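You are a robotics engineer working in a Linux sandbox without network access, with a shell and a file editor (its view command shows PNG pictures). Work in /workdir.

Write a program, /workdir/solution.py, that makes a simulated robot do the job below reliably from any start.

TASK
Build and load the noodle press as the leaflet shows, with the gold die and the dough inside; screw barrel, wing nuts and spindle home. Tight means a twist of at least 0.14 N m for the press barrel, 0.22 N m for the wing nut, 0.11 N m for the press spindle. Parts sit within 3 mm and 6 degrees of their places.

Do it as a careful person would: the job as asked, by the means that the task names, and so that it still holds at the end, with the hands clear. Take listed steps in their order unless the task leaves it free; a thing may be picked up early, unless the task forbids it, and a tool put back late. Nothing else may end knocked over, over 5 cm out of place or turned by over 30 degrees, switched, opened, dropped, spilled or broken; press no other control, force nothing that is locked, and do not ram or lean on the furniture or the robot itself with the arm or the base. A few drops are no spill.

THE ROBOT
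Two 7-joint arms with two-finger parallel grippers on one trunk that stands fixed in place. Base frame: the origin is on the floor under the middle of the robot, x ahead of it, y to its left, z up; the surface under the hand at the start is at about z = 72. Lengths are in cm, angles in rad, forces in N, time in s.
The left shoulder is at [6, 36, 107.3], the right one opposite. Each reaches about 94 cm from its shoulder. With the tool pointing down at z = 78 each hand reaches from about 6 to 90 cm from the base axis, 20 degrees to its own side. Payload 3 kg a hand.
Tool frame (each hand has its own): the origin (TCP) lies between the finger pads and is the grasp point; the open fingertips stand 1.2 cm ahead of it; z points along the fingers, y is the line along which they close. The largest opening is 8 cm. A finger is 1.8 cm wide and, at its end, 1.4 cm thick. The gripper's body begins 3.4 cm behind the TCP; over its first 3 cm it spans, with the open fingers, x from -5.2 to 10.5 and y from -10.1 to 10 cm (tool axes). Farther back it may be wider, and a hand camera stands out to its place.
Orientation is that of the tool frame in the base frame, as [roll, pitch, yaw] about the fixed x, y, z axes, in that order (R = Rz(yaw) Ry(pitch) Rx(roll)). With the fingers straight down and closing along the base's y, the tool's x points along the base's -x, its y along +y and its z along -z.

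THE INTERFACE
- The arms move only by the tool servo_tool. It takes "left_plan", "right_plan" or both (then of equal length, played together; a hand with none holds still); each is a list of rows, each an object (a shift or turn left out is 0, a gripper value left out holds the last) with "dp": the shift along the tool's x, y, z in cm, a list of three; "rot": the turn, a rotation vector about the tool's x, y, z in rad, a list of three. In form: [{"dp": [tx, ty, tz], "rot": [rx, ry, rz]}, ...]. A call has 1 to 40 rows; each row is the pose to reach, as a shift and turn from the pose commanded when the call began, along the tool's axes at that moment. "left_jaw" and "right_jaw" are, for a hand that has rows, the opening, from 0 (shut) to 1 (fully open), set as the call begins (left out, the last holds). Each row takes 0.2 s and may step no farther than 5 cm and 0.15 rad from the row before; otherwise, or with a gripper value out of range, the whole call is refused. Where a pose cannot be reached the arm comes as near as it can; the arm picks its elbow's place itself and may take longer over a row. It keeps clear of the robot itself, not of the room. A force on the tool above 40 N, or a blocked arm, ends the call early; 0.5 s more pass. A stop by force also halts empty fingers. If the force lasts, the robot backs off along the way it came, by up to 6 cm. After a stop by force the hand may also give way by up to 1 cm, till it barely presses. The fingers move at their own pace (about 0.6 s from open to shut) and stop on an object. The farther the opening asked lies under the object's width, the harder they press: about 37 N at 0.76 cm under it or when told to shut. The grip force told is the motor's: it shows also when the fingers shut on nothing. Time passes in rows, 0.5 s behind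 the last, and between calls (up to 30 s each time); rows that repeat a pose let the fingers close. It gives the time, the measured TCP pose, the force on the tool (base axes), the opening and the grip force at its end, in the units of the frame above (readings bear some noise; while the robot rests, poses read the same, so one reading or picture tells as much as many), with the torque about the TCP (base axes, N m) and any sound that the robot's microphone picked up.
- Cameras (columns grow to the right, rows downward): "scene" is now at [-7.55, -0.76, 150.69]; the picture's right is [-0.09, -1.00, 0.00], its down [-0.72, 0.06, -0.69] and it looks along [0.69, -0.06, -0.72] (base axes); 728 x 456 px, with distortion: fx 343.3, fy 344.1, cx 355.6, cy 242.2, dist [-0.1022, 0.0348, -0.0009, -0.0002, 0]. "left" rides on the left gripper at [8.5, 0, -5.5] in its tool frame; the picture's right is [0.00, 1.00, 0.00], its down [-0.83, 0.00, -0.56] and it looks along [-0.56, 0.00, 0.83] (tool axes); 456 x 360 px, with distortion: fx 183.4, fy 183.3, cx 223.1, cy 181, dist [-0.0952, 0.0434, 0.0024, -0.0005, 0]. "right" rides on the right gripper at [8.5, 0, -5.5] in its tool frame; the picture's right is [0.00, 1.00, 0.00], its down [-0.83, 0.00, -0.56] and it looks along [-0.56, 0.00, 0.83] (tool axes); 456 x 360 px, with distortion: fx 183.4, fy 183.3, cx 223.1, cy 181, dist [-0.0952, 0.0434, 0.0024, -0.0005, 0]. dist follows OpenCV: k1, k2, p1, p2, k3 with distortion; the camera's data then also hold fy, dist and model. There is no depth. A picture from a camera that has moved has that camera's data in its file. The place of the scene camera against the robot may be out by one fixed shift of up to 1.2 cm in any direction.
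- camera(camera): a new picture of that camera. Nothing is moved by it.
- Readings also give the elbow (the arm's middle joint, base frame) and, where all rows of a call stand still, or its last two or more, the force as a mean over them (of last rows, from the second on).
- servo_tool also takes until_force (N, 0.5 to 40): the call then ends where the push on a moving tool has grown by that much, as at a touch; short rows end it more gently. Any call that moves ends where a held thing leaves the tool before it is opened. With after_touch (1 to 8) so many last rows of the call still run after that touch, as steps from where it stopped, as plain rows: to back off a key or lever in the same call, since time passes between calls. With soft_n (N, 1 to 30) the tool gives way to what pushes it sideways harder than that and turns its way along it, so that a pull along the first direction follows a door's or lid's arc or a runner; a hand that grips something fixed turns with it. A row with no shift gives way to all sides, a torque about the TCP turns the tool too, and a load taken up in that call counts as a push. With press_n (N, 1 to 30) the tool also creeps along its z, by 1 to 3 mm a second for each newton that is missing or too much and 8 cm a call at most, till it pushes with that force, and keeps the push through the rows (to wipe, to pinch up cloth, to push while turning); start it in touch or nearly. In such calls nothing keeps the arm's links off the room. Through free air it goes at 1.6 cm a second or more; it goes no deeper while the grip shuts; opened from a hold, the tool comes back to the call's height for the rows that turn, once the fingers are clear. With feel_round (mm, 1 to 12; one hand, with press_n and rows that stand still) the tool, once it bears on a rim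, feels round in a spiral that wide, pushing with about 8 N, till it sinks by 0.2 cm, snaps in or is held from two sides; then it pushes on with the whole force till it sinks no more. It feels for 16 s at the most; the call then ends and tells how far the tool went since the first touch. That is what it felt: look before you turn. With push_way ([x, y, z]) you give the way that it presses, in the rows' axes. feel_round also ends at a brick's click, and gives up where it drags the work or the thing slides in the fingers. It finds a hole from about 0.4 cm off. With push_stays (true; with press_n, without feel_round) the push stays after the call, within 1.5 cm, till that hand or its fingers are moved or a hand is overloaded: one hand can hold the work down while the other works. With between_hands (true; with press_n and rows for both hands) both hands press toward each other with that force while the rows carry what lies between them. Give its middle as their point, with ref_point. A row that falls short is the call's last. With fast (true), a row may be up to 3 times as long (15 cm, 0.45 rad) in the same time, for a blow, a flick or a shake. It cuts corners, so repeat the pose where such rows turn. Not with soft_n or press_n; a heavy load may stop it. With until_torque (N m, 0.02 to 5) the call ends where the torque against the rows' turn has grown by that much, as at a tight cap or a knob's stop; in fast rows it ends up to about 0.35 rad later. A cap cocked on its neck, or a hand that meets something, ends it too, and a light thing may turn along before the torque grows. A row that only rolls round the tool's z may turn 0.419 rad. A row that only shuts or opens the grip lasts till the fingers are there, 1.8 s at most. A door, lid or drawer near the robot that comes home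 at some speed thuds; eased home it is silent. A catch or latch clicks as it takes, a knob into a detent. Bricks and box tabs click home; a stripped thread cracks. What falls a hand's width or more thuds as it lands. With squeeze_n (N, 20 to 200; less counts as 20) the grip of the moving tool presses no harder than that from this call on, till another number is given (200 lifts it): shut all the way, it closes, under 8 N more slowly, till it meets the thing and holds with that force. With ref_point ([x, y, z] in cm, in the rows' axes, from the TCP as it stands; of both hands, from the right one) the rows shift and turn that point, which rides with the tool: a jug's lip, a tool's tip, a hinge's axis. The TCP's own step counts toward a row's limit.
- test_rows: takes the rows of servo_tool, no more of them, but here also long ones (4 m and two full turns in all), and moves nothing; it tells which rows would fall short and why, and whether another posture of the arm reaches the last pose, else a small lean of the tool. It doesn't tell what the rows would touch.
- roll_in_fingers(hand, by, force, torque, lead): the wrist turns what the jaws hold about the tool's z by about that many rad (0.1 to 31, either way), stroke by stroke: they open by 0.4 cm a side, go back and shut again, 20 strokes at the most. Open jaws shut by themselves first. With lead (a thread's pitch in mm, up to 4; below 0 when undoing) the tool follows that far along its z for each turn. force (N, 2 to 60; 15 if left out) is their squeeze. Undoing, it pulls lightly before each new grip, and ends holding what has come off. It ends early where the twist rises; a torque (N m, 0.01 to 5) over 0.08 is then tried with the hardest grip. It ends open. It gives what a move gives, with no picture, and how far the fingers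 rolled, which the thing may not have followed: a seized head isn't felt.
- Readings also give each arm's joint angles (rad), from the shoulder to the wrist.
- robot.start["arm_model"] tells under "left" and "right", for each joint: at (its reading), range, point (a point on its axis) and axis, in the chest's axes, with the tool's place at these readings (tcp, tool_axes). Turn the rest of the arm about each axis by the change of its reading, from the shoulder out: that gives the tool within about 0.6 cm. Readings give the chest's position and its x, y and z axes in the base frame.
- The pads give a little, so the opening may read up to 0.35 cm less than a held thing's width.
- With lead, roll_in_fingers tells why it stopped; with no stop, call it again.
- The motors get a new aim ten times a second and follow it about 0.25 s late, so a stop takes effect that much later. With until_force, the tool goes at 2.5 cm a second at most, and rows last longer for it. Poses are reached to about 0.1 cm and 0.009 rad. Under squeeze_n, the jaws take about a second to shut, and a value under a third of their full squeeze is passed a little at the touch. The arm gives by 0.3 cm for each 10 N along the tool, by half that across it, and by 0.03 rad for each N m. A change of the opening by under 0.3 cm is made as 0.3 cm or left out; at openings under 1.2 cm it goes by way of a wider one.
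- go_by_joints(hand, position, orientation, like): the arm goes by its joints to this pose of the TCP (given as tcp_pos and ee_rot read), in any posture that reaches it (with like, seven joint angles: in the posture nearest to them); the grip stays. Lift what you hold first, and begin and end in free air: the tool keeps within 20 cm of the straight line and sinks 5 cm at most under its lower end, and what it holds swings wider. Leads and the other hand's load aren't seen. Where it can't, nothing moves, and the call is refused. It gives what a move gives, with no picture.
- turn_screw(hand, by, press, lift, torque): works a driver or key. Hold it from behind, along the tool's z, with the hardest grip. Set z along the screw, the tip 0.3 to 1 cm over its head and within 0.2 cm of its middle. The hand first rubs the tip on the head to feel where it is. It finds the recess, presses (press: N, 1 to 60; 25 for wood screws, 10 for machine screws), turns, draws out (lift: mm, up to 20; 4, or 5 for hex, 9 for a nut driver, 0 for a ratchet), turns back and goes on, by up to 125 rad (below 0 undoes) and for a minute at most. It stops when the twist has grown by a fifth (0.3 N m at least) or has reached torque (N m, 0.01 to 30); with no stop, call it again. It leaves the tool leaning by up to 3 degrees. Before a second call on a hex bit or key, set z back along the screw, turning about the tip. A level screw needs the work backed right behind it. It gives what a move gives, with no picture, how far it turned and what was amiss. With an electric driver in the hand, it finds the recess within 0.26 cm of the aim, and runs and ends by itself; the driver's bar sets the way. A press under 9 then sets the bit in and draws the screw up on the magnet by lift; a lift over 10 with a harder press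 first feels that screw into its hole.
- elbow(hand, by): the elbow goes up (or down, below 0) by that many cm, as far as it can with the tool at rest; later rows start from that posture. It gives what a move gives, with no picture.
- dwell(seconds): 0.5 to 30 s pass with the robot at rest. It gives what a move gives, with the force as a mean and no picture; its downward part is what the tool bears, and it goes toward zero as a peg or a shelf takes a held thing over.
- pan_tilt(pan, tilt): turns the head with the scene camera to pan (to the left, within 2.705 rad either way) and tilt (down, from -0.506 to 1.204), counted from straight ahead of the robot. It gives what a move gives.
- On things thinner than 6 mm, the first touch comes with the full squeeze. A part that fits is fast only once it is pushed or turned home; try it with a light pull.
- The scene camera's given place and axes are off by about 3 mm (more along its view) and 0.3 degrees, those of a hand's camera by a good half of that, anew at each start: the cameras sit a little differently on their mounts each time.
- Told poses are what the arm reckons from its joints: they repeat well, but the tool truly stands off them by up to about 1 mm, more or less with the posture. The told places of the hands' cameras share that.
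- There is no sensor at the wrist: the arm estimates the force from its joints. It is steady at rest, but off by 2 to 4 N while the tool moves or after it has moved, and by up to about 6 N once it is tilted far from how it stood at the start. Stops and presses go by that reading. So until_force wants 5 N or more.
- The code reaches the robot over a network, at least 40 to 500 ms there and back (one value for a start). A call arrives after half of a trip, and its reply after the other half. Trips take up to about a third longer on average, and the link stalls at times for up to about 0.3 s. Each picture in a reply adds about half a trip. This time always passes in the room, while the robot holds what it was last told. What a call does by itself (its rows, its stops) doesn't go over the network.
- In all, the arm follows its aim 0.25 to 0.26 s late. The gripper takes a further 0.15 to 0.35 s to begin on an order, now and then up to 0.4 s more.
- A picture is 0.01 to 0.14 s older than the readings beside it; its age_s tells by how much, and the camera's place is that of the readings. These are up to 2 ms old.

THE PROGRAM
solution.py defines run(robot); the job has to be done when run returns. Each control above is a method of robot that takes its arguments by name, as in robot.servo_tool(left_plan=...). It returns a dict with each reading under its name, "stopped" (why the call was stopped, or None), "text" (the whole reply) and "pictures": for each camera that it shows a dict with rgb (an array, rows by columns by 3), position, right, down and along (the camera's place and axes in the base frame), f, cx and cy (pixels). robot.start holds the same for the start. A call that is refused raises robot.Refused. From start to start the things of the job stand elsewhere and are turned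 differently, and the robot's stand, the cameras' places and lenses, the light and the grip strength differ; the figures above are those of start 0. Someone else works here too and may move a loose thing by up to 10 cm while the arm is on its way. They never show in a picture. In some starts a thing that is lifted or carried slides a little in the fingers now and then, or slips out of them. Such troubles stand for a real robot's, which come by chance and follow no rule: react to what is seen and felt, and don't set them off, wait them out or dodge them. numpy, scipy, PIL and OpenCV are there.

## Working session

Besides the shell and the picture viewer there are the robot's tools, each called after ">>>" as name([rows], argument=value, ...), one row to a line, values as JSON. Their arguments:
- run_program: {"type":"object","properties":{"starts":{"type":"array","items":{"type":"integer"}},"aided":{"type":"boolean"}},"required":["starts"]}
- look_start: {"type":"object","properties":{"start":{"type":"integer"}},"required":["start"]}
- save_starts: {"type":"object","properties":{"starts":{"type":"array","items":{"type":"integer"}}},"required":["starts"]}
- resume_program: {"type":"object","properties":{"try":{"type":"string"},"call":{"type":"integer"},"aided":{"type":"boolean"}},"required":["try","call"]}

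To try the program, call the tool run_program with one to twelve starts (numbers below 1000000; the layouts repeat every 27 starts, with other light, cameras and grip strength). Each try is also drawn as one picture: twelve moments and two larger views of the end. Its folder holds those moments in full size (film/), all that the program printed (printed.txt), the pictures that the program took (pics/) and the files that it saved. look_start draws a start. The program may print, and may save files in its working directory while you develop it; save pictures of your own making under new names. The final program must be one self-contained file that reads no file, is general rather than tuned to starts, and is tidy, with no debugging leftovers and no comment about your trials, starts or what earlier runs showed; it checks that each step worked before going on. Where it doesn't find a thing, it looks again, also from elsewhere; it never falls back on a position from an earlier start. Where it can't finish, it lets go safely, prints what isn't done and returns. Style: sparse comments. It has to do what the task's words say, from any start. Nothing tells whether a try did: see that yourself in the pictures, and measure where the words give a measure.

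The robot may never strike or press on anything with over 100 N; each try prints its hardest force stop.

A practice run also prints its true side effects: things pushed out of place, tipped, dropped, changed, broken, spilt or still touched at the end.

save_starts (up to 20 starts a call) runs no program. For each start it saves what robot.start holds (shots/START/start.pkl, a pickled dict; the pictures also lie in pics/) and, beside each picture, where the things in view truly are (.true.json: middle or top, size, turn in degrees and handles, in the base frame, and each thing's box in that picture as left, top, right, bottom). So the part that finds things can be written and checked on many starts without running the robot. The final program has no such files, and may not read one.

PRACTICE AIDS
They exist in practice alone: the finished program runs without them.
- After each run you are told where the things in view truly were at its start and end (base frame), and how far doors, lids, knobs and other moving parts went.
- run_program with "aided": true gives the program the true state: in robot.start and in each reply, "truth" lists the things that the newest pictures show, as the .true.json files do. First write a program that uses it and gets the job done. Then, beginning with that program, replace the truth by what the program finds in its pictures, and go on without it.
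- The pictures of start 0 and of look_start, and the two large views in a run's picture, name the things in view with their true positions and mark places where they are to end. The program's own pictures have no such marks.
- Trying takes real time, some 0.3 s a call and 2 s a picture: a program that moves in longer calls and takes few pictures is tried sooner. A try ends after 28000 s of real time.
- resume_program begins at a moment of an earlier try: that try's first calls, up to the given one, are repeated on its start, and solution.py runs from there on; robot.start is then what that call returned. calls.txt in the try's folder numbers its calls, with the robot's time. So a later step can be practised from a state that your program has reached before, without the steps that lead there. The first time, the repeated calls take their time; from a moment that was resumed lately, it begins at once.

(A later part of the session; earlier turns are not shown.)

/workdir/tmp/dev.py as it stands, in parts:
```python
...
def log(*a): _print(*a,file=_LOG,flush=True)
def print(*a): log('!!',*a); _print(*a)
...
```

```bash
cd /workdir; for s in 8 12; do echo == $s; cat runs/037_start$s/printed.txt | head -20; cut -c1-330 runs/037_start$s/log.txt; done
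```

```text
== 8
spare 2.0005447040850015 [inf]
truth [([93.8, 9.9, 72.6], 92.0, 0)]
touch [0.   0.   1.44] [1.8, 0.0, 0.8]
dragged None [ 0.22  0.39 -0.2 ] [1.8, 1.5, 0.8]
truth [([93.8, 9.9, 72.6], 92.0, 0)]
spare 1.4473782733152234 [inf]
truth [([93.8, 9.9, 72.6], 92.0, 0)]
touch [-0.02 -0.09  0.99] [1.7, 0.7, 3.6]
dragged None [ 0.32  0.03 -0.8 ] [10.9, -0.3, 0.8]
truth [([93.8, 9.9, 72.6], 92.0, 0)]
== 12
start [ 48.72 -32.49 107.28] q [-0.01 -0.36  0.08  2.45  0.04  1.05  0.06] elbow [  2.49 -35.3  139.8 ] t 0
lean az 1.6 [ 61.96 -23.99  79.97] q [ 0.03  0.6  -0.    2.03  1.17  0.92 -2.48] elbow [ 30.71 -35.22 128.69] t 6
up [ 62.04 -24.08  86.1 ] q [ 0.67  0.43 -0.45  2.13  0.3   0.64  0.01] elbow [ 23.9  -26.51 132.91] t 10
lean az 1.6 [ 61.96 -23.88  79.96] q [ 0.37  0.64 -0.37  2.02  1.34  1.09  0.61] elbow [ 30.51 -29.69 127.9 ] t 13
up [ 62.08 -24.06  86.03] q [ 0.83  0.48 -0.62  2.12  0.44  0.67 -0.09] elbow [ 23.41 -24.1  132.18] t 17
lean az 2.4 [ 61.95 -23.98  79.95] q [ 0.03  0.81 -0.    1.62  0.58  1.38 -2.63] elbow [ 34.49 -35.09 123.2 ] t 20
up [ 62.06 -24.02  85.98] q [ 0.76  0.46 -0.55  2.12  0.4   0.66 -0.06] elbow [ 23.71 -25.09 132.5 ] t 24
lean az 2.4 [ 62.   -24.    80.07] q [ 0.36  0.86 -0.41  1.59  0.83  1.53  0.38] elbow [ 34.19 -28.89 122.08] t 27
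up [ 61.98 -24.    85.97] q [ 0.78  0.46 -0.57  2.12  0.41  0.66 -0.07] elbow [ 23.61 -24.8  132.41] t 30
lean az 3.9 [ 61.97 -24.01  79.95] q [ 0.67  0.99 -0.46  1.4   0.    1.56 -0.52] elbow [ 32.09 -19.9  118.59] t 33
up [ 62.01 -24.04  86.01] q [ 0.8   0.47 -0.59  2.13  0.44  0.66 -0.09] elbow [ 23.5  -24.49 132.41] t 36
lean az 4.7 [ 62.02 -23.97  79.98] q [ 0.96  0.82 -0.6   1.86 -0.37  0.98 -0.87] elbow [ 25.8  -15.99 123.89] t 39
up [ 61.98 -23.94  86.06] q [ 0.8   0.47 -0.59  2.12  0.43  0.66 -0.08] elbow [ 23.49 -24.51 132.4 ] t 43
lean az 5.5 [ 61.97 -24.05  79.98] q [ 1.26  0.87 -0.96  2.23 -0.8   0.17 -1.  ] elbow [ 20.69 -12.21 124.09] t 47
up [ 61.98 -23.95  86.06] q [ 0.79  0.46 -0.58  2.13  0.41  0.66 -0.06] elbow [ 23.49 -24.7  132.4 ] t 50
park [ 37.96 -47.01 100.81] q [ 0.39 -0.76 -0.74  2.78 -0.56  1.05  0.11] elbow [ -8.   -47.7  134.39] t 53
neutral [ 51.95 -36.25 103.96] q [ 0.75 -0.3  -0.73  2.4  -0.24  0.98  0.18] elbow [  7.1  -42.5  139.29] t 55
time: 59.7|left_tcp_pos: [37.98, 46.98, 100.99]|left_ee_rot: [-3.141, 0.0, -3.14]|left_contact_force: [-1.2, -1.9, -1.1]|left_ft_torque: [0.25, -0.01, 0.01]|left_opening: 8.01|left_grasp_force: 0.0|left_joint angles: [0.014, -0.621, -0.358, 2.796, -0.251, 0.951, -0.131]|left_elbow: [-6.1, 39.01, 137
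flipped [ 52.02 -35.97 104.02] q [ 2.56  0.27 -2.57  2.4   0.17  0.97 -0.14] elbow [  7.1 -31.4 139.6] t 60
far left [73.07  2.87 95.93] q [ 0.92  1.03 -0.77  0.96  0.65  1.36  0.29] elbow [ 28.9  -15.62 118.51] t 63
far right [ 79.97 -40.    84.97] q [ 0.47  1.04 -0.78  1.3   0.76  1.09 -0.4 ] elbow [ 35.6  -27.5  118.08] t 67
   > ['right hand out of reach, approached as far as the arm can: row 1']
elbow up [ 80.04 -40.    84.96] q [ 0.1   0.87 -0.2   1.33  0.19  0.95 -0.15] elbow [ 35.51 -34.92 121.4 ] t 68
neutral [ 52.02 -36.1  104.1 ] q [ 0.24 -0.23 -0.24  2.4  -0.07  0.96  0.05] elbow [  6.9  -37.81 139.92] t 70
time: 71.8|left_tcp_pos: [37.97, 47.0, 100.99]|left_ee_rot: [-3.14, 0.0, -3.14]|left_contact_force: [-2.1, 1.1, -1.5]|left_ft_torque: [-0.1, -0.11, 0.07]|left_opening: 8.01|left_grasp_force: 0.0|left_joint angles: [0.012, -0.621, -0.356, 2.796, -0.251, 0.951, -0.133]|left_elbow: [-6.1, 38.98, 137.5]
unflipped [ 51.98 -35.98 103.96] q [ 0.02 -0.22 -0.02  2.4  -0.    0.96  0.  ] elbow [  7.1  -36.21 139.88] t 72
far left [72.97  3.01 96.09] q [ 0.44  0.89  0.16  1.   -0.14  1.26  0.58] elbow [ 32.29 -22.21 120.8 ] t 74
far right [ 80.05 -39.94  84.75] q [-0.12  0.87  0.09  1.33 -0.08  0.94 -0.02] elbow [ 35.32 -38.7  121.4 ] t 78
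elbow down [ 80.03 -39.99  84.78] q [-0.72  1.25  1.11  1.27 -1.1   1.25  0.39] elbow [ 34.2 -51.1 113.8] t 80
after [ 73.02 -19.96  95.96] q [-0.64  1.03  1.27  1.53 -1.01  1.33  0.74] elbow [ 33.49 -46.71 121.3 ] t 82
far right [ 80.01 -39.96  85.07] q [-0.72  1.24  1.11  1.26 -1.09  1.26  0.39] elbow [ 34.21 -51.01 113.9 ] t 84
neutral [ 52.08 -35.88 104.07] q [-1.7   0.89  1.9   2.33 -0.86  1.32  0.65] elbow [ 10.8  -59.59 129.32] t 87
time: 89.8|left_tcp_pos: [37.98, 46.97, 100.96]|left_ee_rot: [-3.14, 0.0, -3.14]|left_contact_force: [-1.9, -0.4, -1.8]|left_ft_torque: [0.02, -0.13, 0.03]|left_opening: 8.01|left_grasp_force: 0.0|left_joint angles: [0.012, -0.621, -0.356, 2.798, -0.251, 0.949, -0.133]|left_elbow: [-6.09, 38.99, 137
flipped [ 51.98 -35.99 103.98] q [-2.57  0.27  2.59  2.41 -0.17  0.96  0.13] elbow [  7.   -40.5  139.59] t 90
far left [73.12  2.99 95.91] q [-2.27 -1.01  2.47  0.95  0.57  1.35  0.33] elbow [ 29.4  -16.2  118.71] t 93
far right [ 80.15 -40.03  84.96] q [-2.63 -1.09  2.28  1.28  0.84  1.13 -0.43] elbow [ 35.71 -26.6  116.99] t 96
near [ 59.94 -30.02 103.99] q [-1.72 -0.07  1.82  2.13  0.07  0.99 -1.45] elbow [ 14.5  -33.18 138.69] t 98
time: 102.3|left_tcp_pos: [37.95, 46.98, 101.01]|left_ee_rot: [-3.141, 0.0, -3.14]|left_contact_force: [-1.4, -0.8, -0.2]|left_ft_torque: [0.1, -0.1, 0.06]|left_opening: 8.01|left_grasp_force: 0.0|left_joint angles: [0.012, -0.621, -0.356, 2.796, -0.251, 0.951, -0.133]|left_elbow: [-5.99, 39.0, 137.
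unflipped [ 59.95 -30.01 103.98] q [-0.16  0.01  0.27  2.14 -0.01  0.98 -1.39] elbow [ 14.69 -35.2  138.79] t 102
```

```bash
cd /workdir; python3 - <<'E'
import re,collections,numpy as np
D=collections.defaultdict(list)
for s in (4,10,14,15,16,18):
    for l in open(f'runs/037_start{s}/log.txt'):
        m=re.search(r'D (\S+) (\d+) (\S+) from (\S+) -> (\S+) (\S+) in (\S+) then (\S+) (\S+)',l)
        if m:
            v=list(map(float,m.groups())); D[(v[0],v[1],v[2])].append((s,v[4],v[5],v[7],v[8]))
for k in sorted(D): print(k,' '.join('%d:%.2f/%.0f'%(a[0],a[3],a[4]) for a in D[k]))
E
tail -5 runs/037_start18/log.txt
```

```text
(2.74, 20.0, 3.35) 4:2.75/1 4:2.75/1 4:2.89/0 10:2.76/1 10:2.80/2 10:2.80/2 14:2.73/0 14:2.76/0 14:2.76/0 15:2.75/0 15:2.75/0 15:2.75/0 16:2.89/0 16:2.89/0 16:2.74/1 18:2.82/0 18:2.83/0 18:2.83/0
(2.74, 20.0, 4.2) 4:2.79/0 4:2.79/0 4:2.79/0 10:2.80/2 10:2.80/2 10:2.80/2 14:2.83/0 14:2.76/0 14:2.76/0 15:2.58/1 15:2.72/1 15:2.75/0 16:2.77/1 16:2.77/0 16:2.77/1 18:2.70/0 18:2.74/0 18:2.74/0
(2.74, 200.0, 3.35) 4:2.75/1 4:2.75/1 4:2.79/0 10:2.86/0 10:2.80/2 10:2.80/3 14:2.76/1 14:2.76/0 14:2.76/0 15:2.72/0 15:2.72/1 15:2.75/0 16:2.77/0 16:2.77/0 16:2.74/1 18:2.70/0 18:2.70/0 18:2.74/0
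(2.78, 20.0, 3.35) 4:2.75/1 4:2.79/0 4:2.79/0 10:2.76/1 10:2.80/0 10:2.80/0 14:2.81/0 14:2.76/0 14:2.76/0 15:2.79/0 15:2.82/1 15:2.72/0 16:2.89/0 16:2.89/0 16:2.81/0 18:2.82/0 18:2.82/0 18:2.83/0
(2.78, 20.0, 4.2) 4:2.79/0 4:2.79/0 4:2.79/1 10:2.76/0 10:2.80/0 10:2.82/0 14:2.81/0 14:2.76/0 14:2.76/0 15:2.79/0 15:2.89/0 15:2.72/0 16:2.77/0 16:2.77/0 16:2.81/0 18:2.78/0 18:2.82/0 18:2.74/0
(2.78, 200.0, 3.35) 4:2.79/1 4:2.79/0 4:2.79/0 10:2.80/1 10:2.80/0 10:2.82/0 14:2.81/0 14:2.76/0 14:2.76/0 15:2.75/0 15:2.82/0 15:2.72/0 16:2.77/0 16:2.77/0 16:2.81/0 18:2.78/0 18:2.82/0 18:2.74/0
(2.8, 20.0, 3.35) 4:2.82/0 4:2.82/0 4:2.86/0 10:2.82/0 10:2.84/0 10:2.84/0 14:2.83/0 14:2.81/0 14:2.81/0 15:2.82/1 15:2.86/0 15:2.86/0 16:2.85/0 16:2.81/0 16:2.89/0 18:2.86/0 18:2.82/0 18:2.85/0
(2.8, 20.0, 4.2) 4:2.82/0 4:2.82/0 4:2.86/0 10:2.82/0 10:2.84/0 10:2.84/0 14:2.83/0 14:2.81/0 14:2.81/0 15:2.79/0 15:2.86/0 15:2.86/0 16:2.85/0 16:2.77/0 16:2.77/0 18:2.77/0 18:2.82/0 18:2.88/0
(2.8, 200.0, 3.35) 4:2.82/0 4:2.82/0 4:2.86/0 10:2.82/0 10:2.84/0 10:2.84/0 14:2.83/0 14:2.81/0 14:2.81/0 15:2.79/0 15:2.86/0 15:2.86/0 16:2.85/0 16:2.77/0 16:2.77/0 18:2.77/0 18:2.82/0 18:2.85/0
(2.83, 20.0, 3.35) 4:2.69/2 4:2.86/0 4:2.82/0 4:2.82/0 4:2.82/0 10:2.88/0 10:2.82/0 10:2.82/0 10:2.84/0 10:2.84/0 14:2.81/0 14:2.81/0 14:2.83/0 14:2.83/0 14:2.81/0 15:2.86/0 15:2.86/0 15:2.86/0 15:2.86/0 15:2.86/0 16:2.89/0 16:2.81/0 16:2.85/0 16:2.81/0 16:2.89/0 18:2.83/0 18:2.85/0 18:2.86/0 18:2.82/0 18:2.85/0
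(2.83, 20.0, 4.2) 4:2.69/2 4:2.86/0 4:2.82/0 4:2.82/0 4:2.79/0 10:2.88/0 10:2.80/0 10:2.82/0 10:2.84/0 10:2.84/0 14:2.81/0 14:2.81/0 14:2.83/0 14:2.81/0 14:2.81/0 15:2.86/0 15:2.86/0 15:2.86/0 15:2.86/0 15:2.86/0 16:2.89/0 16:2.81/0 16:2.85/0 16:2.81/0 16:2.81/0 18:2.85/0 18:2.85/0 18:2.86/0 18:2.82/0 18:2.85/0
(2.83, 200.0, 3.35) 4:2.69/2 4:2.86/0 4:2.82/0 4:2.82/0 4:2.82/0 10:2.88/0 10:2.82/0 10:2.82/0 10:2.84/0 10:2.84/0 14:2.81/0 14:2.81/0 14:2.83/0 14:2.83/0 14:2.81/0 15:2.86/0 15:2.86/0 15:2.86/0 15:2.86/0 15:2.86/0 16:2.89/0 16:2.81/0 16:2.85/0 16:2.81/0 16:2.89/0 18:2.94/0 18:2.85/0 18:2.86/0 18:2.82/0 18:2.85/0
(2.86, 20.0, 3.35) 4:2.96/0 4:2.86/0 4:2.86/0 4:2.82/0 4:2.82/0 10:2.86/0 10:2.88/0 10:2.82/0 10:2.84/0 10:2.84/0 14:2.81/0 14:2.81/0 14:2.81/0 14:2.83/0 14:2.81/0 15:2.86/0 15:2.86/0 15:2.86/0 15:2.86/1 15:2.86/0 16:2.89/0 16:2.81/0 16:2.81/0 16:2.85/0 16:2.89/0 18:2.98/0 18:2.85/0 18:2.85/0 18:2.86/0 18:2.82/0
(2.86, 20.0, 4.2) 4:2.69/2 4:2.96/0 4:2.86/0 4:2.82/0 4:2.82/0 10:2.86/0 10:2.88/0 10:2.82/0 10:2.84/0 10:2.84/0 14:2.86/1 14:2.81/0 14:2.83/0 14:2.83/0 14:2.81/0 15:2.86/0 15:2.86/0 15:2.86/0 15:2.82/0 15:2.86/0 16:2.85/0 16:2.81/0 16:2.85/0 16:2.81/0 16:2.89/0 18:2.98/0 18:2.85/0 18:2.86/0 18:2.82/0 18:2.82/0
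(2.86, 200.0, 3.35) 4:2.96/0 4:2.86/0 4:2.86/0 4:2.82/0 4:2.82/0 10:2.86/0 10:2.88/0 10:2.82/0 10:2.82/0 10:2.84/0 14:2.86/0 14:2.81/0 14:2.81/0 14:2.83/0 14:2.81/0 15:2.86/0 15:2.86/0 15:2.86/0 15:2.86/0 15:2.86/0 16:2.89/0 16:2.81/0 16:2.81/0 16:2.85/0 16:2.89/0 18:2.69/2 18:2.85/0 18:2.85/0 18:2.82/0 18:2.82/0
(2.9, 20.0, 3.35) 4:2.99/0 4:2.89/1 10:2.92/1 10:2.88/0 14:2.91/1 14:2.91/0 15:2.86/0 15:2.86/0 16:2.93/0 16:2.93/0 18:3.01/0 18:2.94/0
(2.9, 20.0, 4.2) 4:2.92/1 4:2.89/1 10:2.86/0 10:2.88/0 14:2.89/1 14:2.91/0 15:2.86/0 15:2.86/0 16:2.93/0 16:2.93/0 18:3.01/0 18:2.94/0
(2.9, 200.0, 3.35) 4:2.92/1 4:2.92/1 10:2.86/0 10:2.88/0 14:2.91/1 14:2.91/0 15:2.92/0 15:2.86/0 16:2.93/0 16:2.93/0 18:2.91/1 18:2.94/0
(2.95, 20.0, 3.35) 4:2.99/0 4:2.99/0 10:3.00/0 10:2.98/0 14:2.99/0 14:2.91/0 15:2.99/0 15:2.96/0 16:2.93/1 16:2.93/0 18:2.94/1 18:2.94/0
(2.95, 20.0, 4.2) 4:2.92/1 4:2.89/1 10:3.00/0 10:2.98/0 14:2.99/0 14:2.91/0 15:2.99/0 15:2.96/0 16:2.93/1 16:2.93/0 18:2.91/0 18:2.94/0
(2.95, 200.0, 3.35) 4:2.99/0 4:2.99/0 10:3.00/0 10:2.98/0 14:2.99/0 14:2.91/0 15:2.99/0 15:2.96/0 16:2.93/0 16:2.93/0 18:2.91/0 18:2.94/0
D 2.78 200 3.35 from 3.33 -> 2.74 0.0 in 1.2 then 2.74 0.1
D 2.78 20 4.20 from 4.22 -> 2.74 0.1 in 1.7 then 2.74 0.0
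D 2.74 200 3.35 from 3.33 -> 2.74 0.2 in 1.2 then 2.74 0.0
D 2.74 20 3.35 from 3.33 -> 2.83 0.2 in 1.4 then 2.83 0.0
D 2.74 20 4.20 from 4.22 -> 2.74 0.1 in 1.6 then 2.74 0.0
```

```bash
cd /workdir; for s in 18 4; do echo == $s; grep -v '^D' runs/037_start$s/log.txt | cut -c1-200; grep '^D' runs/037_start$s/log.txt | awk '{printf "%s/%s:%s,%s,%s | ", $2,$3,$8,$9,$14} END {print ""}'; done; cat src/60_hand.py src/75_handling.py
```

```text
== 18
2.95/20:2.91,0.7,0.5 | 2.95/200:2.93,0.4,0.5 | 2.95/20:2.94,0.6,0.7 | 2.90/20:3.01,0.0,0.1 | 2.90/200:2.91,0.2,1.0 | 2.90/20:2.70,1.7,0.0 | 2.86/20:2.69,2.5,0.1 | 2.86/200:2.69,1.8,1.8 | 2.86/20:2.69,1.7,0.0 | 2.83/200:2.66,1.6,0.1 | 2.83/20:2.83,0.0,0.0 | 2.83/20:2.85,0.0,0.0 | 2.95/20:2.94,0.1,0.0 | 2.95/20:2.94,0.0,0.1 | 2.95/200:2.94,0.0,0.1 | 2.90/20:2.94,0.1,0.0 | 2.90/20:2.94,0.0,0.0 | 2.90/200:2.94,0.0,0.0 | 2.86/20:2.85,0.1,0.1 | 2.86/200:2.85,0.0,0.1 | 2.86/20:2.85,0.1,0.1 | 2.83/20:2.85,0.0,0.0 | 2.83/20:2.85,0.1,0.1 | 2.83/200:2.85,0.1,0.0 | 2.86/20:2.85,0.0,0.0 | 2.86/200:2.85,0.1,0.1 | 2.86/20:2.86,0.0,0.1 | 2.83/20:2.86,0.0,0.0 | 2.83/20:2.86,0.0,0.1 | 2.83/200:2.86,0.2,0.0 | 2.80/200:2.77,0.1,0.0 | 2.80/20:2.77,0.0,0.1 | 2.80/20:2.86,0.0,0.0 | 2.86/20:2.86,0.1,0.2 | 2.86/20:2.82,0.0,0.1 | 2.86/200:2.82,0.1,0.1 | 2.83/200:2.82,0.0,0.1 | 2.83/20:2.82,0.1,0.1 | 2.83/20:2.82,0.1,0.1 | 2.80/20:2.82,0.1,0.1 | 2.80/20:2.82,0.1,0.1 | 2.80/200:2.82,0.0,0.0 | 2.86/20:2.82,0.0,0.1 | 2.86/20:2.82,0.0,0.2 | 2.86/200:2.82,0.1,0.1 | 2.83/20:2.85,0.0,0.0 | 2.83/200:2.85,0.1,0.1 | 2.83/20:2.85,0.0,0.1 | 2.80/20:2.85,0.1,0.1 | 2.80/200:2.85,0.1,0.1 | 2.80/20:2.88,0.0,0.0 | 2.78/20:2.78,0.0,0.1 | 2.78/200:2.78,0.0,0.1 | 2.78/20:2.82,0.0,0.0 | 2.74/20:2.70,0.1,0.2 | 2.74/200:2.70,0.1,0.0 | 2.74/20:2.82,0.0,0.1 | 2.78/20:2.82,0.1,0.0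 | 2.78/200:2.82,0.1,0.0 | 2.78/20:2.82,0.0,0.1 | 2.74/200:2.70,0.1,0.0 | 2.74/20:2.74,0.1,0.1 | 2.74/20:2.83,0.1,0.1 | 2.78/20:2.83,0.1,0.1 | 2.78/200:2.74,0.0,0.1 | 2.78/20:2.74,0.1,0.0 | 2.74/200:2.74,0.2,0.0 | 2.74/20:2.83,0.2,0.0 | 2.74/20:2.74,0.1,0.0 | 
== 4
2.95/200:2.99,0.1,0.0 | 2.95/20:2.99,0.0,0.0 | 2.95/20:2.92,0.7,1.0 | 2.90/20:2.69,2.2,0.1 | 2.90/200:2.92,1.0,1.0 | 2.90/20:2.92,0.6,0.8 | 2.86/20:2.69,1.4,2.1 | 2.86/200:2.69,1.8,0.0 | 2.86/20:2.69,1.9,0.0 | 2.83/200:2.69,2.2,1.6 | 2.83/20:2.69,1.5,2.1 | 2.83/20:2.69,1.8,2.0 | 2.95/20:2.89,0.4,0.8 | 2.95/200:2.99,0.1,0.0 | 2.95/20:2.99,0.1,0.0 | 2.90/200:2.92,0.7,0.7 | 2.90/20:2.89,1.6,1.1 | 2.90/20:2.89,0.6,0.9 | 2.86/20:2.69,1.2,0.2 | 2.86/200:2.86,0.0,0.0 | 2.86/20:2.86,0.1,0.1 | 2.83/200:2.86,0.0,0.0 | 2.83/20:2.86,0.1,0.1 | 2.83/20:2.86,0.1,0.0 | 2.86/200:2.86,0.0,0.0 | 2.86/20:2.86,0.1,0.0 | 2.86/20:2.86,0.0,0.0 | 2.83/20:2.82,0.1,0.1 | 2.83/20:2.82,0.0,0.0 | 2.83/200:2.82,0.1,0.1 | 2.80/20:2.82,0.1,0.0 | 2.80/200:2.82,0.0,0.0 | 2.80/20:2.82,0.1,0.1 | 2.86/200:2.82,0.0,0.0 | 2.86/20:2.82,0.0,0.0 | 2.86/20:2.82,0.0,0.0 | 2.83/20:2.82,0.0,0.0 | 2.83/200:2.82,0.1,0.0 | 2.83/20:2.82,0.0,0.1 | 2.80/200:2.82,0.1,0.0 | 2.80/20:2.82,0.1,0.1 | 2.80/20:2.82,0.0,0.1 | 2.86/20:2.82,0.1,0.0 | 2.86/200:2.82,0.1,0.1 | 2.86/20:2.82,0.1,0.0 | 2.83/200:2.82,0.0,0.1 | 2.83/20:2.82,0.1,0.0 | 2.83/20:2.79,0.0,0.1 | 2.80/20:2.86,0.0,0.1 | 2.80/200:2.86,0.0,0.1 | 2.80/20:2.86,0.1,0.0 | 2.78/20:2.75,0.9,0.9 | 2.78/200:2.79,0.4,0.6 | 2.78/20:2.79,0.0,0.5 | 2.74/20:2.75,1.3,1.1 | 2.74/200:2.75,1.3,1.1 | 2.74/20:2.79,0.1,0.4 | 2.78/20:2.79,0.2,0.4 | 2.78/20:2.79,0.1,0.1 | 2.78/200:2.79,0.1,0.0 | 2.74/20:2.79,0.2,0.2 | 2.74/20:2.75,0.9,0.7 | 2.74/200:2.75,0.5,0.7 | 2.78/20:2.79,0.0,1.0 | 2.78/200:2.79,0.2,0.3 | 2.78/20:2.79,0.0,0.0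 | 2.74/200:2.79,0.1,0.0 | 2.74/20:2.79,0.1,0.0 | 2.74/20:2.89,0.1,0.0 | 
# ---------------------------------------------------------------- moving one hand

def bearing(hand, T, roll):
    """A tool pose as place, lean and yaw, with the yaw counted so that the last joint stays in its range."""
    lean = swing(-Z, T[:3, 2])
    expected = np.arctan2(T[1, 3] + 36 * SIDES[hand], T[0, 3] - 6) - SIDES[hand] * roll
    yaw = expected + wrap(heading(turn(-lean) @ T[:3, :3] @ DOWN) - expected)
    return np.r_[T[:3, 3], lean, yaw]


def leg(a, b, step, angle=0.135):
    d = b - a
    if norm(d[:6]) < 1e-9:
        angle *= 2.9
    count = int(np.ceil(max(norm(d[:3]) / step, (norm(d[3:]) + 0.15 * min(norm(d[3:6]), abs(d[6]))) / angle) - 1e-9))
    rows = a + np.outer(np.arange(1, count + 1) / max(count, 1), d)
    return tool(rows[:, :3], rows[:, 6], rows[:, 3:6]) if count else np.zeros((0, 4, 4))


def routes(a, b):
    """Ways from a to b: up, across and down, the lowest first, and then the same drawn back toward the robot."""
    low = max(min(a[2], b[2]), 82) if norm((a - b)[:2]) > 6 else max(a[2], b[2])
    for drawn_back in (False, True):
        for height in [low] + [h for h in (80, 84, 88, 92, 95, 98, 101, 105) if h > low + 1]:
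            start, end = np.r_[a[:2], max(a[2], height), a[3:]], np.r_[b[:2], max(b[2], height), b[3:]]
            between = [np.r_[min(60, a[0], b[0]), (start + end)[1:3] / 2, 0, 0, 0, (a[6] + b[6]) / 2]] * drawn_back
            in_passing = norm(end[:3] - start[:3]) / 4.6 * 0.11 + 0.15
            extra = (b[6] - a[6]) - np.clip(b[6] - a[6], -in_passing, in_passing)
            if abs(extra) > 0.3 and not drawn_back:
                yield [a, start, start + np.eye(7)[6] * extra, end, b]
                yield [a, start, end - np.eye(7)[6] * extra, end, b]
            yield [a, start, *between, end, b]


class Hand:
    def __init__(self, cell, name):
        self.cell, self.name, self.lens = cell, name, Lens()
        self.load = self.grasp = None
        self.parked = False

    def reading(self, key):
        return self.cell.reply[f'{self.name}_{key}']

    @property
    def T(self):
        return pose(self.reading('tcp_pos'), Rotation.from_euler('xyz', self.reading('ee_rot')).as_matrix())

    @property
    def p(self):
        return self.T[:3, 3]

    @property
    def opening(self):
        return self.reading('opening')

    @property
    def roll(self):
        return self.reading('joint angles')[6]

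    @property
    def yaw(self):
        return bearing(self.name, self.T, self.roll)[6]

    @property
    def twist(self):
        """The torque against a clockwise turn."""
        return self.reading('ft_torque')[2]

    @property
    def held(self):
        return Thing(self.load.kind, self.T @ self.load.T)

    def look(self):
        picture = self.cell.robot.camera(camera=self.name)['pictures'][self.name]
        return View(picture, self.T, self.opening, self.lens)

    def feels_load(self):
        return self.opening > self.grasp.hold.width - 0.75 and (self.load.kind == 'dough' or self.reading('grasp_force') > 1)

    def check_hold(self):
        if self.load and not self.feels_load():
            raise Trouble(f'the {self.load.kind} slipped in the fingers')

    def send(self, shifts, turns, jaw=None, **options):
        """Plays rows given in the tool's axes. Returns why the call stopped, if it did."""
        options[f'{self.name}_plan'] = [{'dp': list(map(float, d)), 'rot': list(map(float, w))} for d, w in zip(shifts, turns)]
        if jaw is not None:
            options[f'{self.name}_jaw'] = float(np.clip(jaw / 8, 0, 1))
        self.parked = False
        self.cell.reply = self.cell.robot.servo_tool(**options)
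        return self.cell.reply['stopped']

    def play(self, poses, jaw=None, **options):
        """Goes through poses of the base frame."""
        while len(poses):
            rows = inv(self.T) @ poses[:40]
            turns = rotvec(rows)
            count = next((i for i in range(1, len(rows)) if norm(turns[i]) > 2.95), len(rows))
            stopped = self.send(rows[:count, :3, 3], turns[:count], jaw, **options)
            if stopped:
                return stopped
            poses, jaw = poses[count:], None
            if len(poses):
                poses = np.concatenate([self.between(poses[0], 4.6)[:-1], poses])
        return None

    def between(self, goal, step, angle=0.135):
        start = self.T
        d, w = goal[:3, 3] - start[:3, 3], rotvec(goal @ inv(start))
        rolls_only = norm(d) < 0.3 and norm(across(w, start[:3, 2])) < 0.02 and norm(w) > 0.3
        count = int(np.ceil(max(norm(d) / step, norm(w) / (0.145 if rolls_only else angle), 1)))
        share = np.arange(1, count + 1)[:, None] / count
        return pose(start[:3, 3] + share * d, turn(share * w) @ start[:3, :3])

    def line(self, goal, step=3.0, jaw=None, **options):
        return self.play(self.between(goal, step), jaw, **options)

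    def settle(self, goal, within=0.06):
        """Goes to a near pose and takes out what the joints' friction leaves."""
        for _ in range(3):
            if norm((self.p - goal[:3, 3])[:2]) < within and abs(self.p[2] - goal[2, 3]) < 0.15 \
                    and norm(rotvec(goal @ inv(self.T))) < within / 10:
                break
            self.line(goal, 1.5)

    def touch_down(self, goal, force=6.0, step=0.3):
        """Sinks toward the pose; true if something was met on the way."""
        drag = np.clip(-self.reading('contact_force')[2], 0, 6)
        return 'force' in (self.line(goal, step, until_force=float(force + drag)) or '')

    def feel_round(self, width):
        """Feels for a hole under the load; true if the load sank or is held from two sides."""
        still = np.zeros((3, 3))
        return 'sank' in (self.send(still, still, press_n=6, feel_round=width, push_way=list(map(float, -self.T[2, :3]))) or '')

    def rise(self, height, jaw=None):
        self.line(shifted(self.T, height * Z), 2.5, jaw)

    def set_jaw(self, opening, **options):
        self.send(np.zeros((2, 3)), np.zeros((2, 3)), opening, **options)

    def gaps(self, poses, world):
        spare, balls = bulk(self.name, poses)
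        extra = paired(FINGER, self.opening)
        if self.load:
            hull = carry(self.load.T, self.load.shape.hull)
            extra = np.vstack([extra, np.c_[hull, np.full(len(hull), 0.3)]])
        gap = room(balls, world)
        return spare, gap, np.minimum(gap, room(placed(poses, extra), world))

    def route(self, goal, world):
        a, b = bearing(self.name, self.T, self.roll), bearing(self.name, goal, posture(self.name, goal)[1])
        ends = self.gaps(np.array([self.T, goal]), world)
        best, best_margin = None, -np.inf
        for way in routes(a, b):
            parts = [leg(p, q, 1.4, 0.09) for p, q in zip(way, way[1:])]
            poses = np.concatenate([goal[None], *parts])
            spare, bulk_gap, gap = self.gaps(poses, world)
            crossing = slice(1 + len(parts[0]), len(poses) - len(parts[-1]))
            short_hop = norm(a[:3] - b[:3]) < 8 and norm((a - b)[:2]) < 2 and norm((a - b)[3:]) < 0.2
            wanted = min(1.3, ends[2].min() - 0.3) if short_hop else 1.3
            margin = min(gap[crossing].min(initial=9) - wanted, bulk_gap.min() - min(0.5, ends[1].min() - 0.3),
                         (spare.min() - min(0, ends[0].min())) / 2 + 0.5)
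            if margin > best_margin:
                best, best_margin = way, margin
            if margin >= 0:
                break
        if best_margin < -1.0:
            raise Trouble('no free way for the hand')
        steps = [2.5] + [4.6] * (len(best) - 3) + [3.0]
        return np.concatenate([*(leg(p, q, s) for p, q, s in zip(best, best[1:], steps)), goal[None]][:-1] or [goal[None]])

    def go(self, goal, jaw=None):
        """Travels to the pose around everything that is known."""
        self.cell.make_way(self)
        for _ in range(3):
            stopped = self.play(self.route(goal, self.cell.obstacles()), jaw)
            self.check_hold()
            if stopped and 'left the tool' not in stopped:
                raise Trouble(f'the arm was stopped: {stopped}')
            if norm(self.p - goal[:3, 3]) < 1 and norm(rotvec(goal @ inv(self.T))) < 0.06:
                return
        raise Trouble('the arm did not get there')

    def park(self):
        side = SIDES[self.name]
        yaw = np.clip(side * self.yaw, -2.0, 2.9) * side
        self.play(self.route(tool([38, -47 * side, 101], yaw), self.cell.obstacles()))
        self.parked = True


# ---------------------------------------------------------------- taking and putting down

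LIGHT_GRIP, FIRM_GRIP, FULL_GRIP = 20, 28, 200
AWKWARD = 16
# Heights above the seat: where the part first meets it, under which the part counts as in, and how deep it is led.
# feel: how wide to feel round where it catches, in mm
Descent = namedtuple('Descent', 'rim entered deepest feel')


def adapted(move, before, part):
    """The move for the part as it really lies, or None if it has to be planned again."""
    axis = 2 if part.kind in ROUND else slice(0, 3)
    choices = before @ spin(np.array([0, np.pi]))
    before = min(choices, key=lambda T: np.abs(T[:3, axis] - part.T[:3, axis]).max())
    if move.grasp.cost > 9 or np.abs(before[:3, axis] - part.T[:3, axis]).max() > 0.06 or norm(before[:3, 3] - part.p) > 0.5:
        return None
    change = rotvec(part.T @ inv(before)) * Z if part.kind not in ROUND else swing(before[:3, 2], part.T[:3, 2]) * Z
    return move._replace(grasp=move.grasp._replace(T=pose(part.p, turn(change)) @ pose(-before[:3, 3]) @ move.grasp.T))


def take(cell, part, plan, depth=0):
    """Plans a move, checks it from near by and lifts the part. Returns the move, or None if nothing was lifted."""
    move = plan(cell.obstacles(part))
    if clear_way(cell, part, plan, move, depth):
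        return None
    for attempt in range(4):
        before, seen_from = part.T, move.grasp
        if not cell.inspect(part, seen_from):
            return None
        move = adapted(move, before, part) or plan(cell.obstacles(part))
        if move is None:
            return None
        if attempt or move.grasp.hand == seen_from.hand:
            note('move', part.kind, move.cost, part, move.grasp.hand, move.grasp.hold, move.place is not None and move.place[:3, 3])
            grip(cell, part, move.grasp)
            return move


def grip(cell, part, grasp):
    hand = cell.hands[grasp.hand]
    hand.go(shifted(grasp.T, 5 * Z), grasp.opening)
    on_floor = tip_room(grasp.T, (grasp.opening, grasp.hold.width), cell.obstacles()) < 0.15
    for force in (6, 8, 10):
        hand.touch_down(shifted(grasp.T, -0.25 * on_floor * Z), force, 0.45)
        if hand.p[2] < grasp.T[2, 3] + 0.4:
            break
    else:
        raise Trouble(f'the fingers did not get down beside the {part.kind}')
    if on_floor:
        hand.rise(0.1)
    if part.kind == 'dough':
        for _ in range(4):
            if hand.opening > grasp.hold.width + 0.1:
                hand.set_jaw(grasp.hold.width + 0.55, squeeze_n=LIGHT_GRIP)
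                hand.set_jaw(grasp.hold.width)
    else:
        hand.set_jaw(0, squeeze_n=LIGHT_GRIP if part.kind == 'cup' else FULL_GRIP)
    note('grip', part.kind, hand.opening, None, hand.reading('grasp_force'), hand.p - grasp.T[:3, 3])
    if abs(hand.opening - grasp.hold.width) > 0.6:
        hand.set_jaw(max(grasp.opening, hand.opening + 0.5))
        raise Trouble(f'the fingers did not close on the {part.kind} as planned')
    in_hand = inv(hand.T) @ grasp.T @ grasp.in_hand
    in_hand[1, 3] = grasp.in_hand[1, 3]
    if part.p[2] > 80 and 'force' in (hand.line(shifted(hand.T, 0.6 * Z), 0.15, until_force=14) or ''):
        hand.set_jaw(grasp.opening)
        raise Trouble(f'the {part.kind} does not come off')
    hand.load, hand.grasp = Thing(part.kind, in_hand), grasp
    cell.loose.remove(part)
    hand.line(shifted(hand.T, 4.5 * Z), 1.5)
    hand.check_hold()
    if part.kind == 'dough' and not still_holds(cell, hand):
        raise Trouble('the dough slipped out of the fingers')


def still_holds(cell, hand):
    return hand.feels_load() and (hand.load.kind != 'dough' or cell.follow_load(hand, hand.look()) > LEAST_SCORE['dough'])


def release(hand, opening):
    """Lets go, withdraws upward and returns the part as it was left."""
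    part = hand.held
    hand.set_jaw(opening)
    hand.load = None
    hand.rise(5)
    return part


def put_down(cell, hand, place):
    kind, resting = hand.load.kind, place @ hand.grasp.in_hand
    if kind == 'spindle' and resting[2, 2] > 0.9:
        return stand_in_block(cell, hand, resting)
    place = shifted(place, max(0, resting[2, 3] - (place @ hand.load.T)[2, 3]) * Z * (kind == 'dough'))
    hand.go(shifted(place, 2 * Z))
    for force in (5.5, 7.5):
        hand.touch_down(shifted(place, (0 if kind == 'dough' else -0.3) * Z), force, 0.3)
        if hand.p[2] < place[2, 3] + 0.3:
            break
    part = laid_flat(release(hand, hand.grasp.opening), cell.obstacles())
    part.T[2, 3] -= footing(part, cell.obstacles())[0] * (kind in BARS)
    cell.loose.append(part)
    return part


def upright_at(T, p):
    return pose(p, turn(swing(T[:3, 2], Z)) @ T[:3, :3])


def stand_in_block(cell, hand, resting):
    block = cell.known('block')
    for _ in range(3):
        hand.go(shifted(upright_at(resting, block.p + 3.3 * Z) @ inv(hand.load.T), 4.6 * Z))
        view = hand.look()
        cell.follow_load(hand, view)
        result = fit(block, [view], [*cell.obstacles(block), hand.held], [0.2, 0.2, 0.06, 0, 0, 0.01])
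        note('block', 'block', result.share, result.thing, result.sight)
        block.T[:2, 3] = result.thing.p[:2]
        seat = upright_at(resting, block.p + 3.3 * Z)
        if lower(hand, seat, Descent(2.6, 1.6, 0.0, 7)):
            release(hand, hand.grasp.opening)
            cell.loose.append(Thing('spindle', seat))
            return cell.loose[-1]
    raise Trouble('the spindle did not go into its block')


def lower(hand, seat, descent):
    """Lowers the held part into its seat, feeling round where it catches. True if it went in."""
    goal = seat @ inv(hand.load.T)
    hand.settle(shifted(goal, (descent.rim + 0.4) * Z))
    for attempt in range(4):
        hand.touch_down(shifted(goal, descent.deepest * Z), 6 + attempt, 0.2 if hand.p[2] - goal[2, 3] < 4 else 0.4)
        hand.check_hold()
        note('lower', hand.load.kind, hand.p[2] - goal[2, 3], hand.held, hand.reading('contact_force'))
        if hand.p[2] - goal[2, 3] < descent.entered:
            return True
        if descent.feel:
            found = hand.feel_round(descent.feel)
            hand.check_hold()
            note('felt', hand.load.kind, hand.p[2] - goal[2, 3], hand.held, hand.p - goal[:3, 3], hand.reading('contact_force'))
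            if not found and attempt:
                break
            if found and hand.p[2] - goal[2, 3] < descent.entered + 0.25:
                return True
            goal[:2, 3] = hand.p[:2] if found else goal[:2, 3]
    return False


def bring(cell, kind, stud):
    """Gets a part into a hand, held so that it can be seated."""
    part, moves = None, 0
    for _ in range(9):
        targets = seats(kind, cell.stand, stud)
        if part not in cell.loose:
            part = nearest_loose(cell, kind, targets[0, :3, 3])
        hands = seating_hands(kind, targets, cell.obstacles(part))
        move = take(cell, part, lambda world: plan_step(part, world, hands, targets, leeway=10 * moves))
        if move and move.place is None:
            return cell.hands[move.grasp.hand]
        if move:
            part, moves = put_down(cell, cell.hands[move.grasp.hand], move.place), moves + 1
    raise Trouble(f'the {kind} could not be taken the right way')


def nearest_loose(cell, kind, point):
    if not any(t.kind == kind for t in cell.loose):
        cell.mirages = []
        cell.survey()
    if not any(t.kind == kind for t in cell.loose):
        raise Trouble(f'the {kind} was not found')
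    return min((t for t in cell.loose if t.kind == kind), key=lambda t: norm(t.p - point))


def ease(part, world):
    """The cost of the best grasp there is."""
    return min([g.cost for g in any_grasps(part, world)[:1]] + [99])


def move_aside(cell, part, keep_free=(), depth=0):
    """Puts the part down where it is easy to take once the press is built."""
    future = [*finished_press(cell.stand), *keep_free]
    hands = seating_hands(part.kind, seats(part.kind, cell.stand, np.sign((inv(cell.stand.T) @ part.T)[0, 3]) * POST
                                           * (part.kind == 'nut')), cell.fixed + [cell.stand])
    for _ in range(5):
        move = take(cell, part, lambda world: plan_step(part, world, hands, None, future), depth)
        if move:
            put_down(cell, cell.hands[move.grasp.hand], move.place)
        if move or part not in cell.loose:
            return
    raise Trouble(f'the {part.kind} could not be moved aside')


def lies_on(upper, part):
    hull = carry(part.T, part.shape.hull)
    above = np.c_[hull[hull[:, 2] > part.p[2]] + 0.7 * Z, np.zeros((hull[:, 2] > part.p[2]).sum())]
    return upper.p[2] > part.p[2] and clearance(above[None], [upper])[0] < 0


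def clear_way(cell, part, plan, move, depth):
    """Moves what hinders the plan for the part: another part, or the stand while it is bare. True if it did so."""
    others = [t for t in cell.loose if t is not part and t.kind != 'ribbon die'] if depth < 2 else []
    keep_free = [Thing('elbow room', pose(part.p))]
    for other in others:
        if lies_on(other, part):
            move_aside(cell, other, keep_free, depth + 1)
            return True
    if move and move.grasp.cost < AWKWARD + 6 * (part.kind == 'nut'):
        return False
    if not cell.built and depth < 2 and ease(part, [*cell.fixed, cell.stand]) >= AWKWARD and make_room(cell, part, depth):
        return True
    near = [t for t in others if not move or norm(t.p - part.p) < t.shape.radius + part.shape.radius + 8]
    plans = [(plan(cell.obstacles(part, other)), other) for other in near]
    freed, other = min((p for p in plans if p[0]), key=lambda p: p[0].cost + 5 * (p[1].kind in BARS), default=(None, None))
    if freed and (not move or freed.grasp.cost < move.grasp.cost - 8):
        if freed.place is not None:
            resting = freed.place @ freed.grasp.in_hand
            keep_free += [Thing(part.kind, resting), Thing('elbow room', pose(resting[:3, 3]))]
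        move_aside(cell, other, keep_free, depth + 1)
        return True
    if not move:
        raise Trouble(f'there is no way to take the {part.kind}')
    return False


def make_room(cell, part=None, depth=0):
    """Slides the stand to a better place, or first moves a part that is in its way. True if it did either."""
    world = cell.obstacles()
    move = plan_shift(cell.stand, cell.home, world, part)
    beside = [t for t in cell.loose if t is not part and t.kind != 'ribbon die'
              and clearance(np.r_[t.p, t.shape.radius][None], [cell.stand]) < 3]
    for other in beside if depth < 2 and (move is None or move.cost > AWKWARD) else ():
        freed = plan_shift(cell.stand, cell.home, [t for t in world if t is not other], part)
        if freed and freed.cost < (move.cost - 6 if move else np.inf):
            move_aside(cell, other, [Thing('stand', freed.place @ freed.grasp.in_hand)], depth + 1)
            return True
    if move:
        shift_stand(cell, move)
    return move is not None


def shift_stand(cell, move):
    hand = cell.hands[move.grasp.hand]
    hand.go(shifted(move.grasp.T, 6 * Z), move.grasp.opening)
    cell.follow_stand([hand.look()], cell.obstacles())
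    start = cell.stand.T @ inv(move.grasp.in_hand)
    hand.settle(shifted(start, 5 * Z), 0.1)
    for force in (8, 10):
        hand.touch_down(start, force, 0.45)
        if hand.p[2] < start[2, 3] + 0.5:
            break
    else:
        raise Trouble('the fingers did not get down beside the post')
    hand.set_jaw(0, squeeze_n=FULL_GRIP)
    hand.line(shifted(start, 1.2 * Z), 0.4)
    hand.line(shifted(move.place, 1.2 * Z), 0.5)
    hand.line(shifted(hand.T, (start[2, 3] - hand.p[2]) * Z), 0.3)
    note('shift', 'stand', hand.opening, None, hand.reading('contact_force'), hand.p - move.place[:3, 3], move.place[:3, 3] - start[:3, 3])
    cell.stand.T = move.place @ move.grasp.in_hand
    hand.set_jaw(move.grasp.opening + 1)
    hand.rise(6)
    cell.follow_stand(cell.look_at(cell.stand.p + 6 * Z, 2, [hand.name]), cell.obstacles(), 1.5)


def prepare(cell):
    """Fetches the parts that the built press would shut in, and brings the stand into reach of the hands."""
    if not cell.stand:
        cell.survey()
    for _ in range(12):
        bare = [*cell.fixed, cell.stand]
        shut_in = next((t for t in cell.loose if t.kind != 'ribbon die'
                        and clearance(np.r_[t.p, t.shape.radius + 10][None], [cell.stand]) < 3
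                        and ease(t, bare + finished_press(cell.stand) * (t.kind not in ('cup', 'bridge')))
                        > max(AWKWARD - 4, ease(t, cell.fixed) + 6)), None)
        if shut_in:
            move_aside(cell, shut_in)
        elif stand_strain(cell.stand) < 3 and norm(cell.stand.p - cell.home) < STAND_LEEWAY + 0.3 or not make_room(cell):
            return
```

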